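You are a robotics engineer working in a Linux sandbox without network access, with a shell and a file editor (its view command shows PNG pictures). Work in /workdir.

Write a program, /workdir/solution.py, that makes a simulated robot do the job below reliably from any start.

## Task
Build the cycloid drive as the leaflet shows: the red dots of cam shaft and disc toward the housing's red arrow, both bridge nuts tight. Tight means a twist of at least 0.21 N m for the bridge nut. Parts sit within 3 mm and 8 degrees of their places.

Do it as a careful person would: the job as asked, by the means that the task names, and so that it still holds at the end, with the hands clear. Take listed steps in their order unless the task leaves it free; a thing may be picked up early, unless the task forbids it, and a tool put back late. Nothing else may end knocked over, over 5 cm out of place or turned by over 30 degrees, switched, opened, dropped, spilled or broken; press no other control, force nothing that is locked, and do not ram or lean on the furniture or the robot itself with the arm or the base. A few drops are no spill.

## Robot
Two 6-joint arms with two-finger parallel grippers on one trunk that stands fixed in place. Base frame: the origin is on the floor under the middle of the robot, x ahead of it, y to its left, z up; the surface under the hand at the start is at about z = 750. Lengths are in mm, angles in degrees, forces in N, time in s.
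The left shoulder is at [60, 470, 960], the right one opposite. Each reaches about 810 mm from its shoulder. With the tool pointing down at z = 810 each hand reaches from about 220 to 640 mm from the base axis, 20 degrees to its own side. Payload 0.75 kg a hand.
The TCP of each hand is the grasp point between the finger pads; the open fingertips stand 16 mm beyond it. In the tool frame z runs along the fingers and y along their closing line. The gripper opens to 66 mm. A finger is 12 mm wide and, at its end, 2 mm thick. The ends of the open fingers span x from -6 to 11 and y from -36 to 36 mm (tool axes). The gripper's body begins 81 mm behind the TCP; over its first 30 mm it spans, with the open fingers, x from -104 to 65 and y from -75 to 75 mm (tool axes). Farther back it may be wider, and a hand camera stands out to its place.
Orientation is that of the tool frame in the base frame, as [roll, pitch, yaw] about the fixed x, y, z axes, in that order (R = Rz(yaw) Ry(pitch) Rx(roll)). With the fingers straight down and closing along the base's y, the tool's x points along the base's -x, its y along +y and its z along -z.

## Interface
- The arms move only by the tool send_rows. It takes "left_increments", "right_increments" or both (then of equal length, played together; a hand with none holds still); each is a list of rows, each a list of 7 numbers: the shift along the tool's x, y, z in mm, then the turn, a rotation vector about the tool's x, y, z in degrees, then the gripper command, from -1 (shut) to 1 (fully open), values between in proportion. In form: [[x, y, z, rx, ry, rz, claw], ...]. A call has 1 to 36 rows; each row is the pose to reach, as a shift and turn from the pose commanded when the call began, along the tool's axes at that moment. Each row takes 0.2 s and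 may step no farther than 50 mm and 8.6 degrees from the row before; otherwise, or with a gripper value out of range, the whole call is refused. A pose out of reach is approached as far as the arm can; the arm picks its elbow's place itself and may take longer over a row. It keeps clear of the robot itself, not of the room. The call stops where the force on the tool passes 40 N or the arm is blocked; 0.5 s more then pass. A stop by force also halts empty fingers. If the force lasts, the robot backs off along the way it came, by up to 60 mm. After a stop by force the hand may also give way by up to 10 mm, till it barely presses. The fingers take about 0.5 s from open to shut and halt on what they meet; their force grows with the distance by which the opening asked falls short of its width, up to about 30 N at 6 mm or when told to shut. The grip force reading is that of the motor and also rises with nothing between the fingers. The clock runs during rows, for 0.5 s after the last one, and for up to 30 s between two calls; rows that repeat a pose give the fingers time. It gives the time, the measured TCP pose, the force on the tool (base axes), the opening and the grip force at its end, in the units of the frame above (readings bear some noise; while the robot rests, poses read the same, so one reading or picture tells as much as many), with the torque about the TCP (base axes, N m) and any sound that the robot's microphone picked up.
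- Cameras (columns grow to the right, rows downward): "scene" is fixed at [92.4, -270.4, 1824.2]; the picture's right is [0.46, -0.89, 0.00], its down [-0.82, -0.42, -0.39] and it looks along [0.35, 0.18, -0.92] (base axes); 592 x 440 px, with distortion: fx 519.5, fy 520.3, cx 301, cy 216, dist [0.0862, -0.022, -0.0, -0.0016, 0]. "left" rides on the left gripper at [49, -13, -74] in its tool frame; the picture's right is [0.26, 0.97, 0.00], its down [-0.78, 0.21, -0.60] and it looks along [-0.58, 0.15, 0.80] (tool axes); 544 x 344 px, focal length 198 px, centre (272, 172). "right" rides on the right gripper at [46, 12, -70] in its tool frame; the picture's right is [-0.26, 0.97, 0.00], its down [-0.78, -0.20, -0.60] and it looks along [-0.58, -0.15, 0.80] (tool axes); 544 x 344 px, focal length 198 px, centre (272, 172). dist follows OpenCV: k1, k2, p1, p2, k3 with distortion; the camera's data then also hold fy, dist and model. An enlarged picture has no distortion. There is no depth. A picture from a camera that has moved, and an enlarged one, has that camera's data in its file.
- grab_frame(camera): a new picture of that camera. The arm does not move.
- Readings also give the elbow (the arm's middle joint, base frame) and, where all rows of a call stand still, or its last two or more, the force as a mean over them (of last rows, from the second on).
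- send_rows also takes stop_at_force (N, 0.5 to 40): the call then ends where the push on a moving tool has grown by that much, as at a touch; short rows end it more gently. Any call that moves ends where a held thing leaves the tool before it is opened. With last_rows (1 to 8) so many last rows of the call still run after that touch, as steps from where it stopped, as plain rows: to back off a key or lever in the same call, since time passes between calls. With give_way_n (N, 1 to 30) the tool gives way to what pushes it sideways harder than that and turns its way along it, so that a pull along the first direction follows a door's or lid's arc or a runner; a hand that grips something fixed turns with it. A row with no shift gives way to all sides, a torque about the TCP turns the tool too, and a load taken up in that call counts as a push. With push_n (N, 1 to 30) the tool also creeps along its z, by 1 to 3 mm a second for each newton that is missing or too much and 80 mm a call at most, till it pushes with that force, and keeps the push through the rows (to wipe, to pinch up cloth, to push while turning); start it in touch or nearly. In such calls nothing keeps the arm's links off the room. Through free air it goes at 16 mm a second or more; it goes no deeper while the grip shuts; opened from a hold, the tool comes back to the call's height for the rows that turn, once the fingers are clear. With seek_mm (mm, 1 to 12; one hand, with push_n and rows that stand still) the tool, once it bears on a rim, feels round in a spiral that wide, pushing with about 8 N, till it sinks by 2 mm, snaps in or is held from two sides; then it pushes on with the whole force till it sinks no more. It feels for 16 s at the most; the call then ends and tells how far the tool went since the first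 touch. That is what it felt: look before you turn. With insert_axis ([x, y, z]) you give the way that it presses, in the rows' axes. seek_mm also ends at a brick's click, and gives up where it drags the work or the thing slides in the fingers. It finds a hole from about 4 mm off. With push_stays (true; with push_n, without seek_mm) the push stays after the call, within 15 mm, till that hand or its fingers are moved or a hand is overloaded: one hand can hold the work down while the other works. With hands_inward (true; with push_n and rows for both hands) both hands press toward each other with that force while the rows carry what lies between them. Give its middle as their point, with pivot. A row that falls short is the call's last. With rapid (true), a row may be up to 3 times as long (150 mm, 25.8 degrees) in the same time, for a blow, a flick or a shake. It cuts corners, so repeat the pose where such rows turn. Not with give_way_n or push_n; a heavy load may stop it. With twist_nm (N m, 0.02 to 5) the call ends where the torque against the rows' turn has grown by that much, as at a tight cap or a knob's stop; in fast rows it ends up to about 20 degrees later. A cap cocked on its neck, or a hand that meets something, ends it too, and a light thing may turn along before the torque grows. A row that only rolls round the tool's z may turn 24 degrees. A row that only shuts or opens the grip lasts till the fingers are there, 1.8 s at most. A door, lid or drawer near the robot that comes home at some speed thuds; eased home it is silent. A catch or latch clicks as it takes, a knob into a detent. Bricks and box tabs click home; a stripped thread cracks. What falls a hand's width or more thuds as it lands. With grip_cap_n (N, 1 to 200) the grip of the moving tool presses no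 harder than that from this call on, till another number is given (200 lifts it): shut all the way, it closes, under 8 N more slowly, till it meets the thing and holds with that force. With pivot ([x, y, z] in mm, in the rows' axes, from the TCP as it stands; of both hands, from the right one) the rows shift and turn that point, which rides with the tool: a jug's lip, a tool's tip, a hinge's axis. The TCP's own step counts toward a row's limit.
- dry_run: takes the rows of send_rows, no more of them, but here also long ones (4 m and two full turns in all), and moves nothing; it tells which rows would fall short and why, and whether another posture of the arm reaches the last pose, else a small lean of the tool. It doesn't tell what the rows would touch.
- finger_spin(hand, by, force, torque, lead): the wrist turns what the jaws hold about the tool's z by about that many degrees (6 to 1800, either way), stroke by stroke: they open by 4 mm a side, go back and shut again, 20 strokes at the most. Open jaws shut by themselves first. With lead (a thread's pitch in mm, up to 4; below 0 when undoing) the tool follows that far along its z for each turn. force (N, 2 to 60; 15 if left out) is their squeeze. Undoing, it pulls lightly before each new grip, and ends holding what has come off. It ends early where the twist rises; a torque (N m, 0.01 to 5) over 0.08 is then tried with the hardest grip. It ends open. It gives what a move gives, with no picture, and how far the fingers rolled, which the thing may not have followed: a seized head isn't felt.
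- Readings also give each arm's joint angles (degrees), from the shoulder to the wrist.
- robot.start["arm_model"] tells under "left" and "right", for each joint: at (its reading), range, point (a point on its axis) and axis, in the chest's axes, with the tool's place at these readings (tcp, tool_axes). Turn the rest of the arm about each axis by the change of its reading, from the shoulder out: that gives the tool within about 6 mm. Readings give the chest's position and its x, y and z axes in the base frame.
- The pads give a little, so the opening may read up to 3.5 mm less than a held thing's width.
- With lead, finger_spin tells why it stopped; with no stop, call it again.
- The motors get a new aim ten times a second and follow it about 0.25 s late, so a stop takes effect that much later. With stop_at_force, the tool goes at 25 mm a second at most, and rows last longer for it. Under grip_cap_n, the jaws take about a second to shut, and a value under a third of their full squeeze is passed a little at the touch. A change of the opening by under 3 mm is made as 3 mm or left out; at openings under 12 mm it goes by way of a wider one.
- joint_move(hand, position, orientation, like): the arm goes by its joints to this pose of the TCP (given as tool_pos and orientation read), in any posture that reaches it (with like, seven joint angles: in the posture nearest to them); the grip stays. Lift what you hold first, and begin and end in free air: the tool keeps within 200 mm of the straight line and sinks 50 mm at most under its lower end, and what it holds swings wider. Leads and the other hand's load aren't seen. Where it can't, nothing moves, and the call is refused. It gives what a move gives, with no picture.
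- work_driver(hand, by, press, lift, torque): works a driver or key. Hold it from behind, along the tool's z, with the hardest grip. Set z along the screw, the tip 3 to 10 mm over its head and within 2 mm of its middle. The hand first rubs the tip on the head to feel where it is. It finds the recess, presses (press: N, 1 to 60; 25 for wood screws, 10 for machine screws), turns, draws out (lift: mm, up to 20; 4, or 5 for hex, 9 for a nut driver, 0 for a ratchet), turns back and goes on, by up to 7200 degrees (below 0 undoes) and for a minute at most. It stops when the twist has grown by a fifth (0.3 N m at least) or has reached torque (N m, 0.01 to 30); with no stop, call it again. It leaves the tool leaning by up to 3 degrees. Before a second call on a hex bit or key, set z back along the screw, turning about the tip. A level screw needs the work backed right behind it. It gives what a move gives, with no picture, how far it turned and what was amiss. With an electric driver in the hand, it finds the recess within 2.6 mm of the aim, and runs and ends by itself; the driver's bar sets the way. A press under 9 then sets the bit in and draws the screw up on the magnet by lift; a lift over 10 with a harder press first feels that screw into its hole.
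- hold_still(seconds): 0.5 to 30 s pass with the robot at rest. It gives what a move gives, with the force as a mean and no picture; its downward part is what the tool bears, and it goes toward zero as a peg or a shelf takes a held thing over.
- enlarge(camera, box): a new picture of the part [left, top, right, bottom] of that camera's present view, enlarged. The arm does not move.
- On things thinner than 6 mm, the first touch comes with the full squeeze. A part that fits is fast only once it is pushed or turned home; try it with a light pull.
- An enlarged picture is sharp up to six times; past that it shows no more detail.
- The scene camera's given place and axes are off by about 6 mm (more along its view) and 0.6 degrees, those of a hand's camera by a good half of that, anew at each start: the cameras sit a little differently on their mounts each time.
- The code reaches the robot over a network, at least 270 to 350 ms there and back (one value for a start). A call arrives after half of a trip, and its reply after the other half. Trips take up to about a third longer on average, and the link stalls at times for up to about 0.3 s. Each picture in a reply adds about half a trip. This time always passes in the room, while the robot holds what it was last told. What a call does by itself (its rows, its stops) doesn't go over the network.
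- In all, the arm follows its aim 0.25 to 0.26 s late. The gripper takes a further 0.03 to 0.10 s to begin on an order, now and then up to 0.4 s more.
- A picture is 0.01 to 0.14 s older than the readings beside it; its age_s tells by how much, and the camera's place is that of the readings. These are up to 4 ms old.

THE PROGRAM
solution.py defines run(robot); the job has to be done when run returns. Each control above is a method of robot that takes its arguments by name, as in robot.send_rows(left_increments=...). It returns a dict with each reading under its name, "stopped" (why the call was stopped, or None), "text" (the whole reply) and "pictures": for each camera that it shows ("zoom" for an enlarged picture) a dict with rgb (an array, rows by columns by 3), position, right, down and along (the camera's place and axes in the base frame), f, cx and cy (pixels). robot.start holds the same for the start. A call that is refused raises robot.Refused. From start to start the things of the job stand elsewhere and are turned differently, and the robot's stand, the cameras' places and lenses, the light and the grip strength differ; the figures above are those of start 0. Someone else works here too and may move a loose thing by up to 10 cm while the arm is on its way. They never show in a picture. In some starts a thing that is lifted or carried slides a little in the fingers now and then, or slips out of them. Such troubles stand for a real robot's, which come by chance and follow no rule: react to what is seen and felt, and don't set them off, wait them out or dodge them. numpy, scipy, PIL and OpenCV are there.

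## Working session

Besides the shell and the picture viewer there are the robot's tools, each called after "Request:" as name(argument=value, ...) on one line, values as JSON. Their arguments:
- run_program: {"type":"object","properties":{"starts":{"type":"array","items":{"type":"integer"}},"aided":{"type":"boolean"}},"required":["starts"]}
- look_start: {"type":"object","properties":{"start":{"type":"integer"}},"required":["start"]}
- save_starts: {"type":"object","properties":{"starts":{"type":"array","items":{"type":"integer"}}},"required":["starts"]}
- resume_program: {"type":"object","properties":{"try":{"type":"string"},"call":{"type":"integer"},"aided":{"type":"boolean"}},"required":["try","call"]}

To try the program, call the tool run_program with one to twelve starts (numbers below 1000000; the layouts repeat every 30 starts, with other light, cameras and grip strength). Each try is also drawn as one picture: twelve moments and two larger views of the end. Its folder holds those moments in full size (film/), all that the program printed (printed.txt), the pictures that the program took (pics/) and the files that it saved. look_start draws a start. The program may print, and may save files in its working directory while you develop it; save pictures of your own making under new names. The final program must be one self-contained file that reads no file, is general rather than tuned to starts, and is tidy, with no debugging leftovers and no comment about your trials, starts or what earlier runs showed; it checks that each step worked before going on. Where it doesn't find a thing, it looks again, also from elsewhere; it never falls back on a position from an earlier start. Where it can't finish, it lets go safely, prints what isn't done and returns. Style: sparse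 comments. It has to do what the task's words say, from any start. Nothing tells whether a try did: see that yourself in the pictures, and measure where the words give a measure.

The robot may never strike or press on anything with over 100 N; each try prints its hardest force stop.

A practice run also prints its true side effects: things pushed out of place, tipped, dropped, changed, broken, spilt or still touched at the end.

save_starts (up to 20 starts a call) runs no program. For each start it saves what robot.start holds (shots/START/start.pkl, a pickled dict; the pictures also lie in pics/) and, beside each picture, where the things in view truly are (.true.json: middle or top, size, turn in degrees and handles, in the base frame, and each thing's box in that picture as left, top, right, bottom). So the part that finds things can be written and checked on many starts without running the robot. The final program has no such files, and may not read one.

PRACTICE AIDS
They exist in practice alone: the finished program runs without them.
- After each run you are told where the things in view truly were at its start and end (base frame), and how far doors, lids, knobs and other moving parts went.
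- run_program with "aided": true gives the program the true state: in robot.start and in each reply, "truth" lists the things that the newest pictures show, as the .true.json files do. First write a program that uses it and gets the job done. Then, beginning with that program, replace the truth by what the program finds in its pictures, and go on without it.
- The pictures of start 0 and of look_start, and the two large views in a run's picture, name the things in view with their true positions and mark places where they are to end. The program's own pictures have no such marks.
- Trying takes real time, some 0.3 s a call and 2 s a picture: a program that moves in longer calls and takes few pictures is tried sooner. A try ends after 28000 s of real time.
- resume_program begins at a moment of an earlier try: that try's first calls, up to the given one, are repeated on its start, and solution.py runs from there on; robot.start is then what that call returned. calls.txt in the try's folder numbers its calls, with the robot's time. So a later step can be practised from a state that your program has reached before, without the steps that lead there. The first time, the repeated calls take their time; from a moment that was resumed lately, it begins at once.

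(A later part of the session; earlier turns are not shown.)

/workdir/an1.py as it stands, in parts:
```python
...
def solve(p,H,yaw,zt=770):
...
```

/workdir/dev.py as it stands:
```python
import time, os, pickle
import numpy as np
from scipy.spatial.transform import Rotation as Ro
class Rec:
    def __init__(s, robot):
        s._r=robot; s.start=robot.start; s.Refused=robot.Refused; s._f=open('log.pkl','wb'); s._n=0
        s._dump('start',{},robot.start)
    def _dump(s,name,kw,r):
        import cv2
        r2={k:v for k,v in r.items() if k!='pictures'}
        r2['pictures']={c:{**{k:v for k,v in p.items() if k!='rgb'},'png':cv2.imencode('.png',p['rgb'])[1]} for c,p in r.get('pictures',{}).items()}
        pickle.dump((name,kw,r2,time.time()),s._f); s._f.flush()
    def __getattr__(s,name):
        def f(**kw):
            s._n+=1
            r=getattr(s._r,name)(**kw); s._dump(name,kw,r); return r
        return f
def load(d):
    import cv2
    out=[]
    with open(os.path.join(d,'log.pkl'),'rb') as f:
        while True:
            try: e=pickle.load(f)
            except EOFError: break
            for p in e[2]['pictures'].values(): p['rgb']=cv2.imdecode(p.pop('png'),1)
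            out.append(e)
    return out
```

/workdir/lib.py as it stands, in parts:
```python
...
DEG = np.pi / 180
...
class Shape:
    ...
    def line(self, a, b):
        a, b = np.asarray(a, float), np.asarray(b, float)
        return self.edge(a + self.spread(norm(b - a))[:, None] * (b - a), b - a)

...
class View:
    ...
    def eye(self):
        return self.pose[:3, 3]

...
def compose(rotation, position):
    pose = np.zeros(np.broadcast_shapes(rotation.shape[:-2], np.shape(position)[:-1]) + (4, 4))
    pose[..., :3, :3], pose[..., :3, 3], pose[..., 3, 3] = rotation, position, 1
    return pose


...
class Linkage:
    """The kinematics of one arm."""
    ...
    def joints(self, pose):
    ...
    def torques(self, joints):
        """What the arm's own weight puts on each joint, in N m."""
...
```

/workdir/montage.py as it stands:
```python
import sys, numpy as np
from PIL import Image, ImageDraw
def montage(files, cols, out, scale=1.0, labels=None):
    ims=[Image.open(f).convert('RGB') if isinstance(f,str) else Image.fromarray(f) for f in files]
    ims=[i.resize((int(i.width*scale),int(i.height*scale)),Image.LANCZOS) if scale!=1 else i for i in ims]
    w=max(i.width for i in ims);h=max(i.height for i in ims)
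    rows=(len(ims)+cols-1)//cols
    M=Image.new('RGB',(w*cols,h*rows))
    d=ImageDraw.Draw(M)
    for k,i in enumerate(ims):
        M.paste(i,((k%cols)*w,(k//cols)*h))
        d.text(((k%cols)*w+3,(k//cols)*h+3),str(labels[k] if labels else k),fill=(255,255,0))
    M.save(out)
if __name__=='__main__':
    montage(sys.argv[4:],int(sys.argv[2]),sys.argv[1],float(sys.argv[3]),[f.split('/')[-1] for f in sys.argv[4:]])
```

View /workdir/runs/010_start4/film.png

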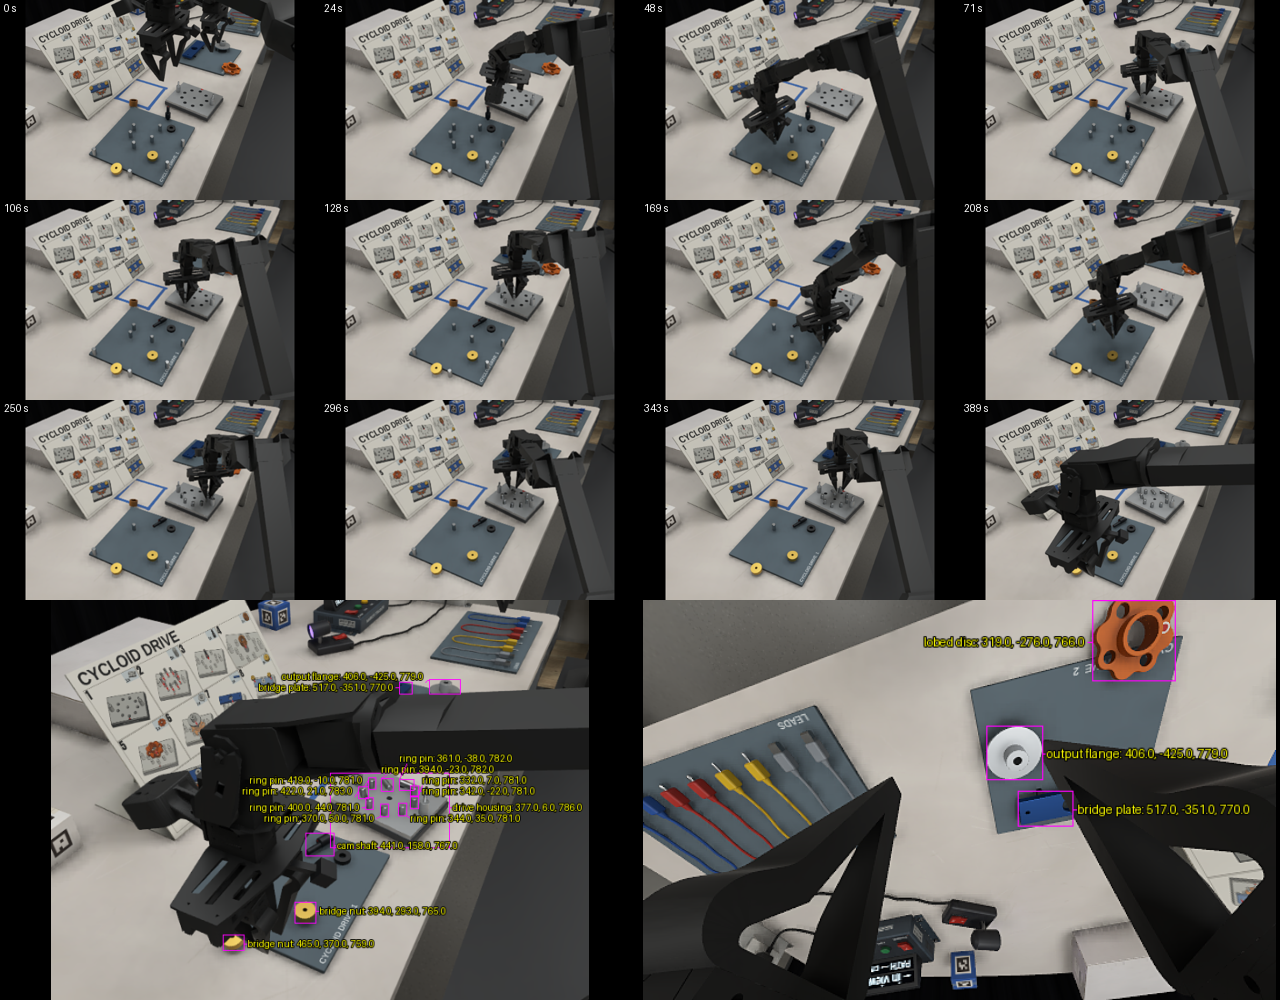

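```bash
cd /workdir && (tail -n +70 runs/010_start4/trace.txt; cat runs/010_start19/trace.txt) | grep -v "^time_s\|^seen\|^hand2\|^shut\|^housing\|^above" | sed 's/stop=None //; s/ op[0-9.]* gf.*//; s/T\[[^]]*\] //; s/ sd .*//; s/^truth.*\((\[[^]]*\], [0-9]*)\)\]$/truth \1/' | cut -c1-150; python3 - <<'EOF'
from dev import load
for s in (4,19):
  for n,kw,r,t in load(f'runs/010_start{s}'):
    if 'seek_mm' in kw: print(r['text'].split('\n')[-1][:300], '|', [l for l in r['text'].split('\n') if ':' not in l[:25]][:3])
EOF
```

```text
at [ 1.83 -0.62  0.43] t204 F[-1.   0.2  3. ] lag[-0.04 -0.16 -0.46  0.3   0.09 -0.28]
hand 0.76 foot [ 0.49  0.15 27.32] axis [  1.14   0.05 -57.28]
hover [-0.37 -1.59  4.12  0.44] t215 F[-0.4 -2.   2.2] lag[ 0.12 -0.44  0.07 -0.01 -0.53 -0.02]
seek [ 0.98  0.79 -7.54  0.27] t218 stop=stopped in row 3 (left hand): it sank and bears again, or is held from two sides; the commanded pose is now t
hand3 0.57 foot [-2.18  0.06 27.3 ] axis [  6.53   0.39 -56.92]
open [ 2.97  2.54 -7.45  5.94] t220 F[ 2.3 -2.8 -0.1] lag[-0.05 -1.47 -0.4   0.14  1.69 -0.17]
truth ([345.0, 26.0, 781.0], 0)
--- pin 5 hole 7 tilt 0.0 q [-15.6   35.85 104.16  -0.61  38.52   4.66]
at [ 0.31 -0.44 -0.49] t232 F[-0.4  0.1  3. ] lag[-0.04 -0.27  0.11 -0.05 -0.49 -0.1 ]
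hand 0.8 foot [ 2.59  0.21 29.09] axis [  0.24  -0.07 -57.3 ]
hover [ 0.19 -0.98  3.59  0.46] t244 F[ 1.6 -2.2  2. ] lag[ 0.05 -0.72  0.49  0.13 -0.69 -0.34]
hop [-1.72  2.06  3.33  0.27] t246 F[ 0.2 -0.9  1.6] lag[-0.13 -0.73  0.38 -0.15 -0.55  0.04]
hop [-0.74  0.01  2.04  0.07] t248 F[ 3.  -3.4  1.9] lag[-0.2  -0.81  0.12 -0.09 -0.26  0.09]
hop [-0.68 -1.27  0.95  0.16] t250 F[ 3.1 -5.4  0.1] lag[-0.07 -0.84 -0.44 -0.24  0.25  0.02]
hop [ 0.63 -0.04  4.71  0.15] t252 F[ 3.1 -6.8  0.9] lag[-0.09 -0.83 -0.31 -0.09  0.18 -0.  ]
seek [ 0.63  0.5  -7.83  1.29] t258 stop=stopped in row 3 (left hand): it sank and bears again, or is held from two sides; the commanded pose is now t
hand3 0.47 foot [-0.38  0.29 30.36] axis [  5.08   0.26 -57.07]
open [ 2.77  2.64 -9.13  6.2 ] t260 F[ 2.9 -4.7  0.4] lag[-0.14 -0.89 -2.76 -0.05  3.91 -0.13]
truth ([335.0, -3.0, 781.0], 0)
--- pin 6 hole 1 tilt 7.0 q [-30.96  25.7  121.    -0.09  24.84  -2.14]
at [ 0.19  1.14 -0.97] t272 F[ 1.1 -1.2  4. ] lag[ 0.15 -0.15  0.2   0.14 -0.52 -0.05]
hand 0.59 foot [ 4.75 -1.07 27.69] axis [ -6.18   2.78 -56.89]
hover [-1.37 -0.16 -0.22  0.78] t283 F[  8.1 -12.3   7.4] lag[ 0.07 -1.35  0.99 -0.41 -0.85  0.32]
hop [-4.74  2.75  0.36  0.3 ] t285 F[  9.4 -11.4   3.2] lag[-0.47 -1.4   0.4  -0.28 -0.48  0.25]
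hop [ 1.92 -4.37  0.01  0.31] t288 F[  8.  -10.7   1.2] lag[-0.09 -1.48 -0.18 -0.15 -0.1   0.1 ]
hop [-0.09  0.15  8.65  0.24] t290 F[-3.6  6.   0.2] lag[-0.15 -0.93 -0.38 -0.07 -0.23  0.24]
push -2 [1.43 1.45 8.43 0.72] t291 F[-0.1  0.3  2.5] lag[-0.14 -0.57 -0.01 -0.07 -0.45  0.15]
push -7 [2.12 2.22 3.55 0.82] t292 F[ 2.6 -3.3  2.7] lag[-0.14 -0.74  0.33 -0.07 -0.53  0.14]
push -12 [ 2.4   2.29 -0.05  0.92] t294 F[-1.3  1.7  5.3] lag[-0.12 -0.51  0.14 -0.07 -0.47  0.15]
hand3 0.74 foot [ 4.64  0.22 28.28] axis [ -6.87  -0.11 -56.88]
open [2.33 2.12 0.51 0.95] t296 F[-2.5  3.3 -0.2] lag[-0.13 -0.49  0.11  0.02 -0.46  0.22]
truth ([392.0, -28.0, 782.0], 89)
--- pin 7 hole 0 tilt 7.0 q [-11.22  49.67  75.53  -6.52  48.03  43.67]
at [ 0.02 -1.26  0.21] t307 F[1.3 0.6 2.7] lag[-0.14 -0.44  0.09 -0.03 -0.33 -0.12]
hand 0.77 foot [ 2.91  0.15 27.94] axis [ -6.8    0.2  -56.89]
hover [-1.63 -2.77 -1.66  0.75] t319 F[-8.9 15.3  0.1] lag[ 0.22 -0.68 -0.57 -0.29  0.04  0.44]
seek [ 2.46 -2.26 -3.51  0.49] t337 F[-4.9  5.6  8.3] lag[ 0.18 -0.45 -1.49  0.46  1.87 -1.51]
hand3 0.78 foot [ 2.86  0.28 28.  ] axis [ -6.77  -0.2  -56.89]
open [ 2.65 -2.13 -3.46  0.29] t340 F[-0.4 -0.1 -0.3] lag[ 0.16 -0.48 -1.39  0.55  1.81 -1.46]
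truth ([374.0, -38.0, 789.0], 2)
--- pin 8 hole 2 tilt 7.0 q [-29.84  49.61  75.64   0.51  46.26  -7.26]
at [ 1.77 -3.11  1.6 ] t351 F[-3.3  1.7  3.1] lag[-0.1  -0.26 -0.58 -0.34 -0.06  0.16]
hand 0.82 foot [ 0.82  0.06 26.86] axis [ -5.39   0.63 -57.04]
hover [-1.95 -0.03  0.    0.66] t362 F[ 4.8 -4.9  5.3] lag[-0.15 -1.12  0.58  0.06 -0.64  0.38]
hop [-5.43  2.46 -0.12  0.53] t364 F[ 8.3 -9.8  3.2] lag[-0.54 -1.11 -0.25 -0.37 -0.07 -0.08]
hop [ 4.54 -4.25  2.66  0.28] t366 F[ 5.  -7.6 -0.4] lag[-0.04 -1.19 -0.34 -0.09  0.13 -0.02]
hop [-0.47 -0.59  5.68  0.36] t368 F[-1.  1.  1.] lag[ 0.06 -1.18 -0.04 -0.35 -0.46  0.2 ]
hop [0.02 1.48 4.61 0.46] t370 F[ 6.  -7.7  1.1] lag[-0.04 -0.91 -0.48 -0.32  0.17  0.23]
seek [-0.02 -0.09 -7.57  2.24] t378 stop=stopped in row 3 (left hand): it sank and bears again, or is held from two sides; the commanded pose is now t
hand3 0.62 foot [ 0.87  0.24 26.59] axis [ -5.24  -0.13 -57.06]
open [ 0.07 -0.57 -7.3   2.15] t380 F[ 1.4 -2.3  0.2] lag[ 0.1   0.58 -5.95 -0.44  5.88  0.87]
truth ([419.0, -10.0, 781.0], 0)
cal 1.1364876488593498
--- pin 0 hole 6 tilt 0.0 q [-5.08 39.95 96.68 -2.75 44.84  1.08]
at [ 3.69 -1.34  1.36] t48 F[-3.3  1.   2.2] lag[-0.05 -0.33 -0.34 -0.26 -0.51  0.26]
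hand 0.77 foot [-0.01  0.15 27.2 ] axis [  0.74  -0.6  -57.29]
hover [-2.08 -0.06 -0.01  0.88] t60 F[  4.9 -10.5   6.5] lag[ 0.21 -1.12  0.55 -0.29 -0.77  0.33]
seek [ 2.22 -1.25 -8.78  0.58] t74 stop=stopped in row 3 (left hand): it sank and bears again, or is held from two sides; the commanded pose is now th
hand3 0.57 foot [-0.96  0.22 27.18] axis [ -2.77   0.29 -57.23]
open [ 3.27 -1.94 -8.72  3.24] t76 F[-2.5  4.  -0.7] lag[-0.09 -1.59 -0.26  0.32  1.85 -0.59]
truth ([323.0, -38.0, 781.0], 0)
--- pin 1 hole 5 tilt 0.0 q [-4.26 45.76 85.32 -2.74 50.37 -7.11]
at [2.75 0.44 1.35] t88 F[-2.9  0.1  2.7] lag[ 0.07 -0.26 -0.53  0.04  0.02 -0.22]
hand 0.77 foot [-0.29  0.16 26.6 ] axis [  2.02  -0.41 -57.26]
hover [-0.53 -0.41  4.62  0.3 ] t100 F[ 1.3 -2.3  2.7] lag[ 0.15 -0.46  0.18 -0.2  -0.43  0.31]
seek [  2.36  -1.06 -11.14   0.18] t118 F[-3.8  5.3  8.5] lag[ 0.01 -2.15  0.29 -0.07  1.53 -0.19]
hand3 0.58 foot [-1.85  0.92 26.94] axis [  3.42  -0.57 -57.19]
open [  2.56  -3.69 -10.36   2.01] t121 F[-0.2 -3.5 11.3] lag[ 0.22 -2.21  0.4   0.14  1.48 -0.25]
truth ([320.0, -8.0, 781.0], 0)
--- pin 2 hole 4 tilt 0.0 q [-31.69  25.86 120.76  -2.75  34.89   0.46]
at [-1.06  0.03 -0.96] t132 F[ 2.6 -1.7  3.6] lag[ 0.02 -0.13  0.14 -0.34 -0.27  0.21]
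hand 0.81 foot [ 4.24  0.07 28.79] axis [ -0.16  -0.04 -57.3 ]
hover [-0.49  0.29  4.57  0.24] t143 F[ 1.3 -2.2  2.7] lag[-0.06 -0.36  0.02  0.13 -0.33  0.03]
push -2 [-0.13  0.11 -1.3   0.2 ] t144 F[ 1.8 -2.2  2.4] lag[-0.02 -0.43  0.17  0.04 -0.41  0.07]
push -7 [-0.07  0.34 -7.    0.2 ] t146 F[ 1.7 -2.4  2.6] lag[-0.05 -0.48  0.13  0.05 -0.32  0.  ]
push -12 [ 0.55  0.13 -8.    0.06] t147 F[-0.2 -1.   9.1] lag[-0.07 -0.07  0.18  0.07 -0.57 -0.04]
hand3 0.48 foot [ 2.61  0.82 27.52] axis [  0.97  -3.63 -57.17]
open [  1.58   0.36 -10.87   3.87] t149 F[ 1.2 -1.4  1.7] lag[-0.07 -0.4  -0.11  0.08 -0.05  0.03]
truth ([337.0, 18.0, 781.0], 0)
--- pin 3 hole 3 tilt 0.0 q [-34.45  34.84 104.19  -2.75  42.44   6.71]
at [ 0.22  0.19 -0.28] t159 F[ 1.6 -0.6  3. ] lag[ 0.1  -0.25 -0.01 -0.17 -0.17 -0.18]
hand 0.84 foot [ 1.81  0.22 28.82] axis [  1.04  -0.69 -57.28]
hover [-0.26 -0.65  4.94  0.36] t170 F[ 0.8 -2.3  3.8] lag[ 0.19 -0.45  0.26 -0.31 -0.48  0.4 ]
seek [ 1.18 -0.38 -9.75  0.2 ] t188 F[ 5.6 -6.6 10.7] lag[ 0.04 -1.74 -0.27 -0.07  1.7   0.07]
hand3 0.47 foot [-0.58  0.67 28.33] axis [ -1.48  -1.94 -57.24]
open [  1.87  -0.78 -10.83   1.92] t190 F[ 4.1 -4.8  8.8] lag[ 0.04 -1.59 -0.99 -0.05  2.28  0.11]
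truth ([366.0, 27.0, 781.0], 0)
--- pin 4 hole 2 tilt 0.0 q [-23.32  27.33 118.1   -2.75  36.07   2.83]
at [-0.61  1.04 -0.66] t202 F[ 1.7 -1.   3.7] lag[ 0.21 -0.21  0.15 -0.23 -0.2   0.18]
hand 0.86 foot [ 3.18  0.2  28.77] axis [  0.73  -0.71 -57.29]
hover [-0.88  1.34  2.18  0.45] t213 F[ 2.6 -2.7  2.7] lag[-0.22 -0.52 -0.21  0.33 -0.09 -0.26]
hop [0.12 0.95 2.64 0.54] t215 F[ 4.1 -3.7  2.4] lag[-0.09 -0.59 -0.34 -0.22  0.06  0.04]
hop [-0.34 -0.71  3.57  0.18] t217 F[ 4.  -4.   2.3] lag[ 0.04 -0.72 -0.18 -0.36 -0.09  0.16]
hop [0.14 0.86 3.14 0.07] t219 F[ 3.6 -5.6  2.3] lag[-0.04 -0.81 -0.19 -0.37 -0.06  0.12]
hop [-1.3   0.58  1.44  0.2 ] t221 F[ 1.6  0.6 -0.4] lag[-0.06 -0.82 -0.68 -0.31  0.24  0.1 ]
seek [ 1.3  -0.44 -9.03  0.93] t226 stop=stopped in row 3 (left hand): it sank and bears again, or is held from two sides; the commanded pose is now t
hand3 0.25 foot [-0.59 -1.12 31.07] axis [  1.67   3.81 -57.14]
open [  2.86  -4.4  -10.65   4.53] t229 F[ 1.8 -2.7  1. ] lag[-0.03 -1.11 -2.15 -0.3   3.22  0.1 ]
truth ([394.0, 15.0, 781.0], 0)
--- pin 5 hole 1 tilt 0.0 q [-15.83  23.48 125.    -2.75  33.03   0.33]
at [-0.17  0.13 -0.37] t241 F[ 1.1 -0.6  3.4] lag[ 0.06 -0.13 -0.03 -0.11 -0.07 -0.04]
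hand 0.8 foot [ 2.25  0.15 28.77] axis [  1.29  -0.5  -57.28]
hover [-1.18  1.31  0.04  0.73] t253 F[  6.9 -10.1   5.5] lag[-0.04 -1.11  0.57 -0.08 -0.69 -0.13]
hop [0.71 6.03 0.52 0.53] t255 F[  9.  -10.1   3.7] lag[-0.41 -1.03 -0.26 -0.6  -0.12  0.1 ]
hop [-0.55 -4.46  7.7   0.61] t257 F[-0.3  0.9  2.1] lag[-0.21 -0.95  0.29  0.02 -0.56 -0.12]
hop [-2.04  1.21  3.01  0.61] t259 F[-6.3  8.   1.4] lag[-0.09 -0.84 -0.12 -0.39 -0.74  0.08]
hop [ 1.39 -1.52  3.89  0.54] t261 F[ 5.  -5.8  1.1] lag[-0.03 -0.76 -0.32 -0.3  -0.09  0.02]
push -2 [ 2.14 -1.91  1.43  0.76] t262 F[-0.9  1.2  2.2] lag[-0.01 -0.5  -0.16 -0.34 -0.29  0.02]
push -7 [ 3.3  -2.43  0.36  1.04] t264 F[-3.5  4.7  5.9] lag[-0.02 -0.26  0.13 -0.3  -0.53 -0.01]
push -12 [ 4.71 -3.08  0.42  1.46] t265 F[-2.8  3.7 11.2] lag[-0.04  0.16  0.26 -0.24 -0.66 -0.05]
hand3 0.5 foot [ 2.65  0.06 26.7 ] axis [  1.56  -3.59 -57.16]
open [  1.86  -3.38 -10.02   0.52] t267 F[  8.1 -10.7   6.2] lag[-0.04 -0.91  0.12  0.03 -0.26 -0.06]
truth ([407.0, -2.0, 782.0], 85)
--- pin 6 hole 0 tilt 7.0 q [-39.76  26.87 119.33  -1.11  28.32  -8.01]
at [-0.45  0.07 -0.89] t279 F[0.7 0.  3. ] lag[ 0.01 -0.13  0.1  -0.17 -0.35  0.11]
hand 0.71 foot [ 5.32 -0.01 28.67] axis [ -7.15   0.22 -56.85]
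hover [-1.02  0.78  0.41  0.67] t290 F[ 3.  -5.   1.7] lag[ 0.07 -1.15  0.72 -0.29 -0.72  0.25]
seek [  0.09   0.35 -10.57   0.16] t308 F[-12.6  19.5  13.8] lag[ 0.02 -1.53 -0.68 -0.13  1.59  0.07]
hand3 0.33 foot [ 1.84  0.68 25.04] axis [ -6.2   -0.8  -56.95]
open [ 3.33 -3.47 -6.88  2.66] t310 F[-11.5  14.6  13.7] lag[ 0.29 -1.65 -0.4   0.01  1.68  0.3 ]
truth ([401.0, -39.0, 781.0], 0)
--- pin 7 hole 7 tilt 7.0 q [-11.16  28.31 116.71  -1.33  29.5   -7.2 ]
at [ 2.69 -0.05  0.12] t323 F[-2.1 -0.2  2.4] lag[ 0.04 -0.13 -0.2   0.11 -0.56 -0.3 ]
hand 0.61 foot [ 1.45 -0.05 27.49] axis [-10.27   0.03 -56.37]
hover [-2.48  2.81  1.26  0.51] t334 F[-9.4 15.   2.3] lag[-0.11  0.02 -1.45 -0.04  0.4  -0.08]
hop [ 2.84 -0.51  6.33  0.57] t337 F[ 1.7 -2.8  2. ] lag[-0.01 -0.34 -0.26 -0.52 -0.03  0.3 ]
hop [-0.56  0.11  0.89  0.23] t339 F[ 3.4 -4.6  2.8] lag[-0.06 -0.62 -0.32 -0.33  0.12  0.1 ]
seek [ 1.03 -1.22 -9.49  1.14] t357 F[-13.   16.   14.9] lag[-0.41 -1.91  0.11  0.78  1.07 -1.54]
hand3 0.47 foot [ 1.42 -0.69 27.58] axis [-14.82   1.25 -55.33]
open [ 1.58 -1.76 -9.11  6.96] t359 F[-2.5  0.5 13.7] lag[-0.34 -1.96  0.14  0.65  1.5  -0.96]
truth ([346.0, -58.0, 781.0], 0)
chest axes: [[1.0, 0.0, 0.0002], [0.0, 1.0, -0.0001], [-0.0002, 0.0001, 1.0]] | ["left joints allow a turn about the tool's z of: [170.0, -170.0]", 'the left tool went since the first touch: [-0.3, 0.0, -0.3]']
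chest axes: [[1.0, 0.0, 0.0001], [0.0, 1.0, 0.0], [-0.0001, 0.0, 1.0]] | ["left joints allow a turn about the tool's z of: [170.0, -170.0]", 'the left tool went since the first touch: [-0.4, 0.0, -0.1]']
stopped in row 3 (left hand): it sank and bears again, or is held from two sides; the commanded pose is now the measured one | ["left joints allow a turn about the tool's z of: [180.0, -170.0]", 'the left tool went since the first touch: [1.7, -0.8, -8.0]', 'stopped in row 3 (left hand): it sank and bears again, or is held from two sides; the commanded pose is now the measured one']
stopped in row 3 (left hand): it sank and bears again, or is held from two sides; the commanded pose is now the measured one | ["left joints allow a turn about the tool's z of: [180.0, -160.0]", 'the left tool went since the first touch: [-0.7, 2.4, -7.9]', 'stopped in row 3 (left hand): it sank and bears again, or is held from two sides; the commanded pose is now the measured one']
chest axes: [[1.0, 0.0, 0.0001], [0.0, 1.0, 0.0], [-0.0001, 0.0, 1.0]] | ["left joints allow a turn about the tool's z of: [170.0, -170.0]", 'the left tool went since the first touch: [-1.8, -1.8, -0.1]']
stopped in row 3 (left hand): it sank and bears again, or is held from two sides; the commanded pose is now the measured one | ["left joints allow a turn about the tool's z of: [200.0, -140.0]", 'the left tool went since the first touch: [-3.5, 3.4, -7.9]', 'stopped in row 3 (left hand): it sank and bears again, or is held from two sides; the commanded pose is now the measured one']
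stopped in row 3 (left hand): it sank and bears again, or is held from two sides; the commanded pose is now the measured one | ["left joints allow a turn about the tool's z of: [170.0, -170.0]", 'the left tool went since the first touch: [2.6, -1.9, -8.4]', 'stopped in row 3 (left hand): it sank and bears again, or is held from two sides; the commanded pose is now the measured one']
chest axes: [[1.0, 0.0, 0.0001], [0.0, 1.0, 0.0], [-0.0001, 0.0, 1.0]] | ["left joints allow a turn about the tool's z of: [170.0, -170.0]", 'the left tool went since the first touch: [0.8, -1.9, -2.0]']
chest axes: [[1.0, 0.0, 0.0002], [0.0, 1.0, 0.0], [-0.0002, 0.0, 1.0]] | ["left joints allow a turn about the tool's z of: [160.0, -180.0]", 'the left tool went since the first touch: [0.2, -0.6, -2.4]']
stopped in row 3 (left hand): it sank and bears again, or is held from two sides; the commanded pose is now the measured one | ["left joints allow a turn about the tool's z of: [150.0, -200.0]", 'the left tool went since the first touch: [0.0, 0.1, -7.5]', 'stopped in row 3 (left hand): it sank and bears again, or is held from two sides; the commanded pose is now the measured one']
chest axes: [[1.0, 0.0, 0.0003], [0.0, 1.0, -0.0002], [-0.0003, 0.0002, 1.0]] | ["left joints allow a turn about the tool's z of: [180.0, -160.0]", 'the left tool went since the first touch: [-0.4, 0.0, -3.7]']
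chest axes: [[1.0, 0.0, 0.0003], [0.0, 1.0, -0.0002], [-0.0003, 0.0002, 1.0]] | ["left joints allow a turn about the tool's z of: [120.0, -220.0]", 'the left tool went since the first touch: [0.2, -0.3, -2.5]']
```

```bash
cd /workdir && python3 montage.py v/a.png 4 0.75 $(ls runs/010_start4/k*.jpg | sed -n '1,2p;4,8p;10,12p;19,24p')
```

```text
(no output)
```

View /workdir/v/a.png

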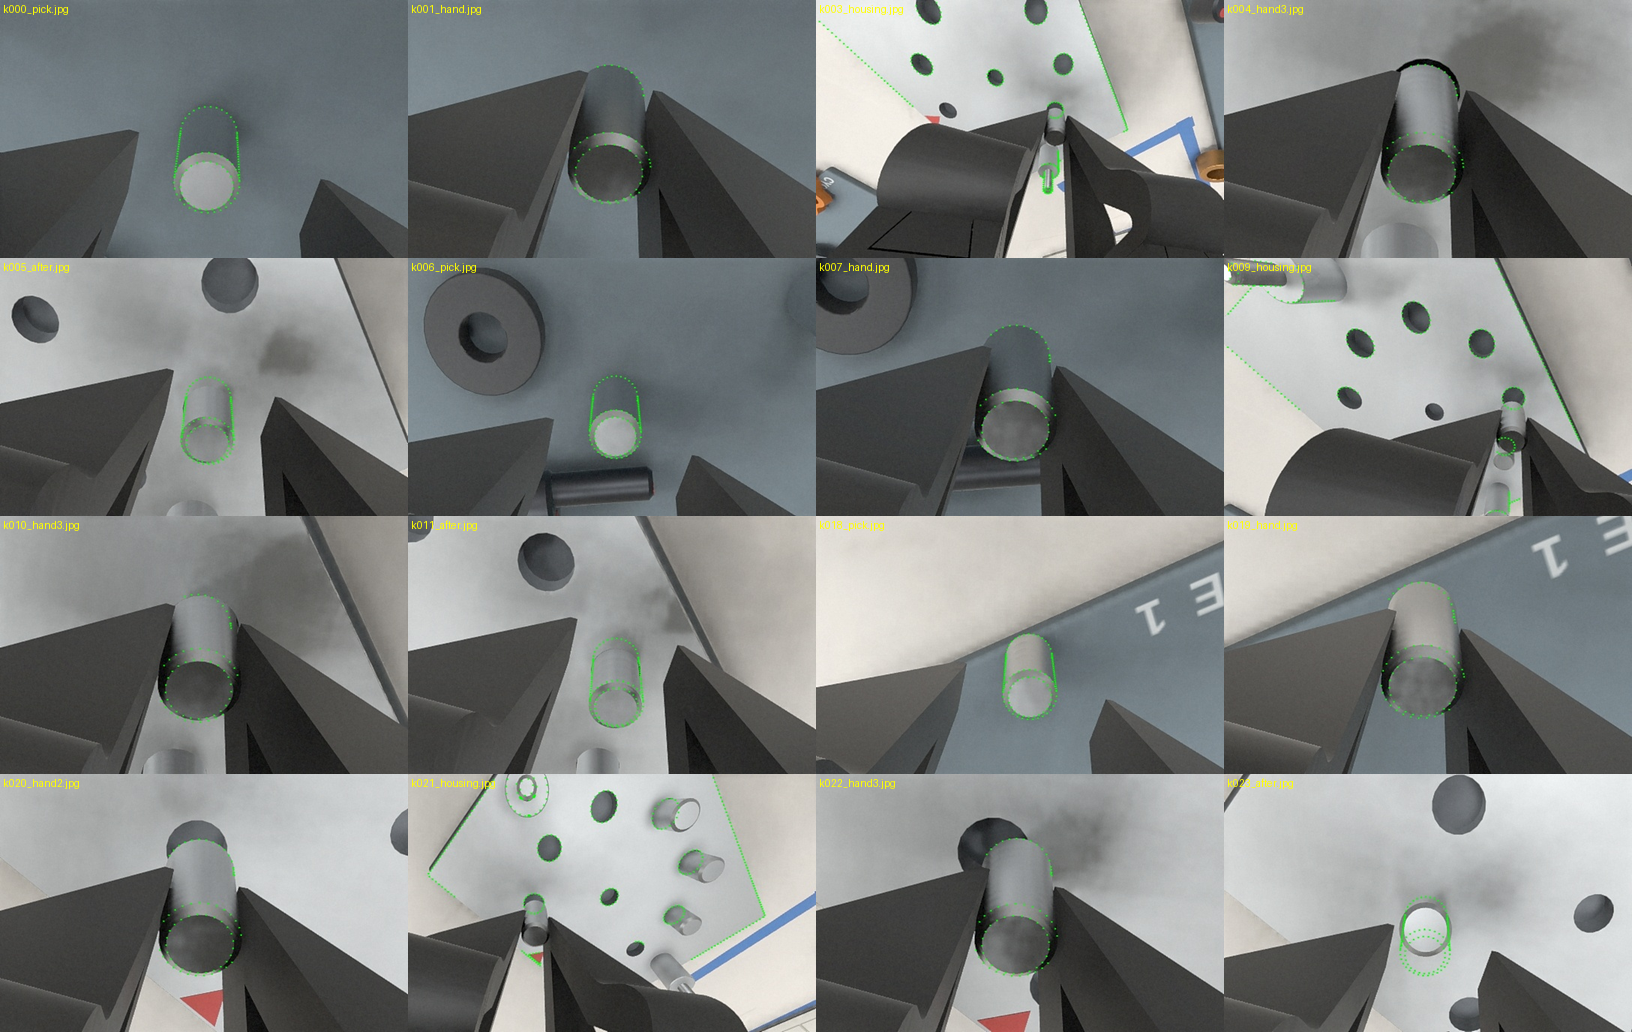

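```bash
cd /workdir && cat > f3.py <<'EOF'
from lib import *
import pickle,glob
def calls(d):
    out=[]
    with open(d+'/log.pkl','rb') as f:
        while True:
            try: e=pickle.load(f)
            except EOFError: break
            e[2].pop('pictures',None); out.append(e)
    return out
def P(r,s,a='_tool_pos',b='_orientation'): return compose(Rotation.from_euler('xyz',r[s+b],degrees=True).as_matrix(),np.array(r[s+a],float))
def moves(d):
    L={s:Linkage((60,470*g,960)) for s,g in(('left',1),('right',-1))}; aim={}; q={}; out=[]
    for n,kw,r,t in calls(d):
        if n=='joint_move': s=kw['hand']; aim[s]=P({'p':kw['position'],'o':kw['orientation']},'','p','o'); q[s]=L[s].joints(P(r,s))
        if n=='send_rows':
            s='left' if 'left_increments' in kw else 'right'
            if 'push_n' in kw or r['stopped']: aim.pop(s,None)
            if s not in aim: continue
            rows=np.array(kw[s+'_increments']); T=aim[s]@compose(Rotation.from_rotvec(rows[:,3:6],degrees=True).as_matrix(),rows[:,:3])
            A=L[s].joints(np.r_[[aim[s]],T]); q1=L[s].joints(P(r,s)); out.append((s,A,q[s],q1,L[s].torques(q1),r)); aim[s]=T[-1]; q[s]=q1
    return out
if __name__=='__main__':
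    from PIL import Image,ImageDraw
    W,Hh=520,330; im=Image.new('RGB',(3*W,4*Hh),'white'); dr=ImageDraw.Draw(im)
    M=[(k,m) for k in range(12) for m in moves(f'runs/009_start{k}')]
    rng=[(-1,1),(0,14),(0,7),(-1.2,1.2),(-.8,.8),(-1,1)]
    for j in range(6):
      for mode in (0,1):
        x0,y0=(j%3)*W,(j//3*2+mode)*Hh; lo,hi=rng[j] if mode==0 and j not in(0,5) else (-8,8); Y0=3 if j in(1,2) else 1
        px=lambda x,y:(x0+(x-lo)/(hi-lo)*W,y0+Hh/2-y/Y0*Hh/2)
        for y in np.arange(-3,3,.5): 
            if abs(y)<=Y0: dr.line([px(lo,y),px(hi,y)],fill=(0,0,0) if y==0 else (220,220,220))
        dr.text((x0+5,y0+5),f'joint {j} {"torque" if mode==0 else "last step"} {lo}..{hi} lag +-{Y0}',fill=0); dr.rectangle([x0,y0,x0+W,y0+Hh],outline=0)
        for k,(s,A,q0,q1,tau,r) in M:
            d=np.diff(A[:,j])/DEG; d=d[np.abs(np.diff(A,axis=0)).max(1)>1e-5]
            if len(d)<2: continue
            run=0
            for v in d[::-1]:
                if v*d[-1]<=0: break
                run+=v
            if abs(run)<(3 if j in (1,2) else 1.5): continue
            x=tau[j] if mode==0 and j not in(0,5) else d[-1]; u,v=px(np.clip(x,lo,hi),np.clip((A[-1,j]-q1[j])/DEG,-Y0,Y0)); fast=abs(d[-1])>1.5
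            dr.ellipse([u-1.5,v-1.5,u+1.5,v+1.5],fill=((255,0,0) if not fast else (255,170,0)) if run>0 else ((0,0,255) if not fast else (0,200,200)))
    im.save('v/a.png')
EOF
python3 f3.py
```

```text
(no output)
```

View /workdir/v/a.png

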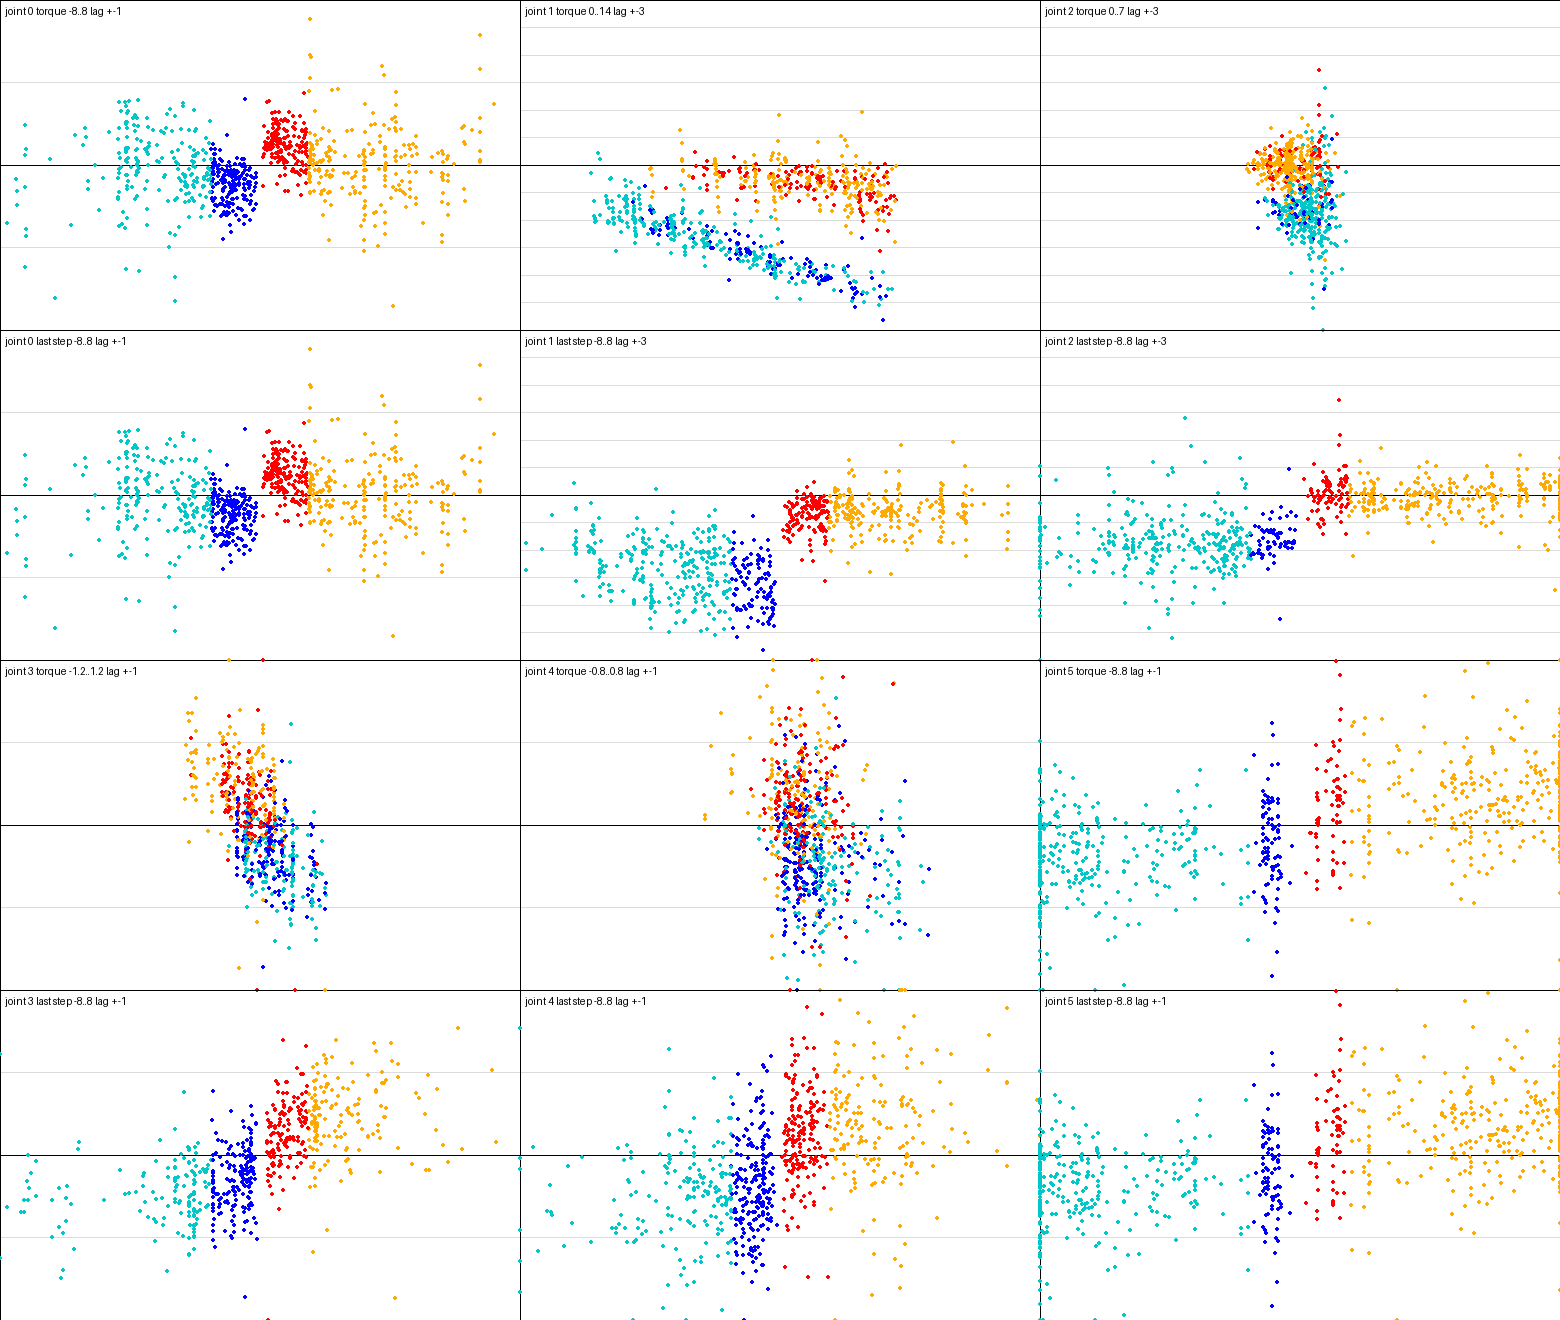

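```bash
cd /workdir && cat > f4.py <<'EOF'
from f3 import *
np.set_printoptions(precision=2,suppress=True,linewidth=170)
from PIL import Image,ImageDraw
W,Hh=520,220; im=Image.new('RGB',(3*W,6*Hh),'white'); dr=ImageDraw.Draw(im)
sets=[moves(f'runs/009_start{k}') for k in range(12)]+[moves('runs/010_start4'),moves('runs/010_start19')]
for j in range(6):
    res=[]; co=[]
    for k,M in enumerate(sets):
      for side in('left','right'):
        R=[]
        for i,(s,A,q0,q1,tau,r) in enumerate(M):
            if s!=side: continue
            d=np.diff(A[:,j])/DEG; d=d[np.abs(np.diff(A,axis=0)).max(1)>1e-5]
            if len(d)<2: continue
            run=0
            for v in d[::-1]:
                if v*d[-1]<=0: break
                run+=v
            if abs(run)<(3 if j in (1,2) else 1.2): continue
            R.append((np.sign(run),tau[j],q1[j]/DEG,(A[-1,j]-q1[j])/DEG,r['time_s'],d[-1]))
        R=np.array(R)
        if len(R)<15: continue
        Xm=np.c_[np.ones(len(R)),R[:,0],R[:,1],R[:,1]*R[:,0]*(j==1),R[:,5].clip(-4,4)]; c=np.linalg.solve(Xm.T@Xm+1e-3*np.eye(5),Xm.T@R[:,3]); e=R[:,3]-Xm@c; res+=list(e); co.append(c)
        col={(0,'left'):0,(3,'right'):1,(13,'left'):2}.get((k,side))
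        if col is not None:
            x0,y0=col*W,j*Hh; lo,hi=R[:,2].min(),R[:,2].max(); dr.rectangle([x0,y0,x0+W,y0+Hh],outline=0); dr.line([x0,y0+Hh/2,x0+W,y0+Hh/2],fill=(200,200,200)); dr.text((x0+4,y0+4),f'j{j} q {lo:.0f}..{hi:.0f} +-.7',fill=0)
            for r_,e_ in zip(R,e):
                u=x0+(r_[2]-lo)/(hi-lo)*W; v=y0+Hh/2-e_/.7*Hh/2; dr.ellipse([u-2,v-2,u+2,v+2],fill=(255,0,0) if r_[0]>0 else (0,0,255))
    print(j,'res sd',np.std(res).round(3),'mad',(1.48*np.median(np.abs(res))).round(3),'mean',np.median(co,0),'sd',np.std(co,0))
im.save('v/a.png')
EOF
python3 f4.py
```

```text
0 res sd 0.175 mad 0.144 mean [-0.01  0.15  0.    0.   -0.04] sd [0.04 0.04 0.   0.   0.02]
1 res sd 0.241 mad 0.188 mean [-0.03  0.17 -0.14  0.08  0.  ] sd [0.23 0.17 0.03 0.02 0.05]
2 res sd 0.393 mad 0.266 mean [-0.18  0.41 -0.09  0.    0.01] sd [1.24 0.22 0.36 0.   0.08]
3 res sd 0.188 mad 0.15 mean [-0.01  0.1  -0.52  0.    0.03] sd [0.05 0.07 0.36 0.   0.04]
4 res sd 0.279 mad 0.242 mean [-0.    0.14 -0.35  0.    0.02] sd [0.07 0.08 0.71 0.   0.05]
5 res sd 0.249 mad 0.217 mean [ 0.    0.08 -0.93  0.    0.03] sd [0.05 0.13 3.18 0.   0.04]
```

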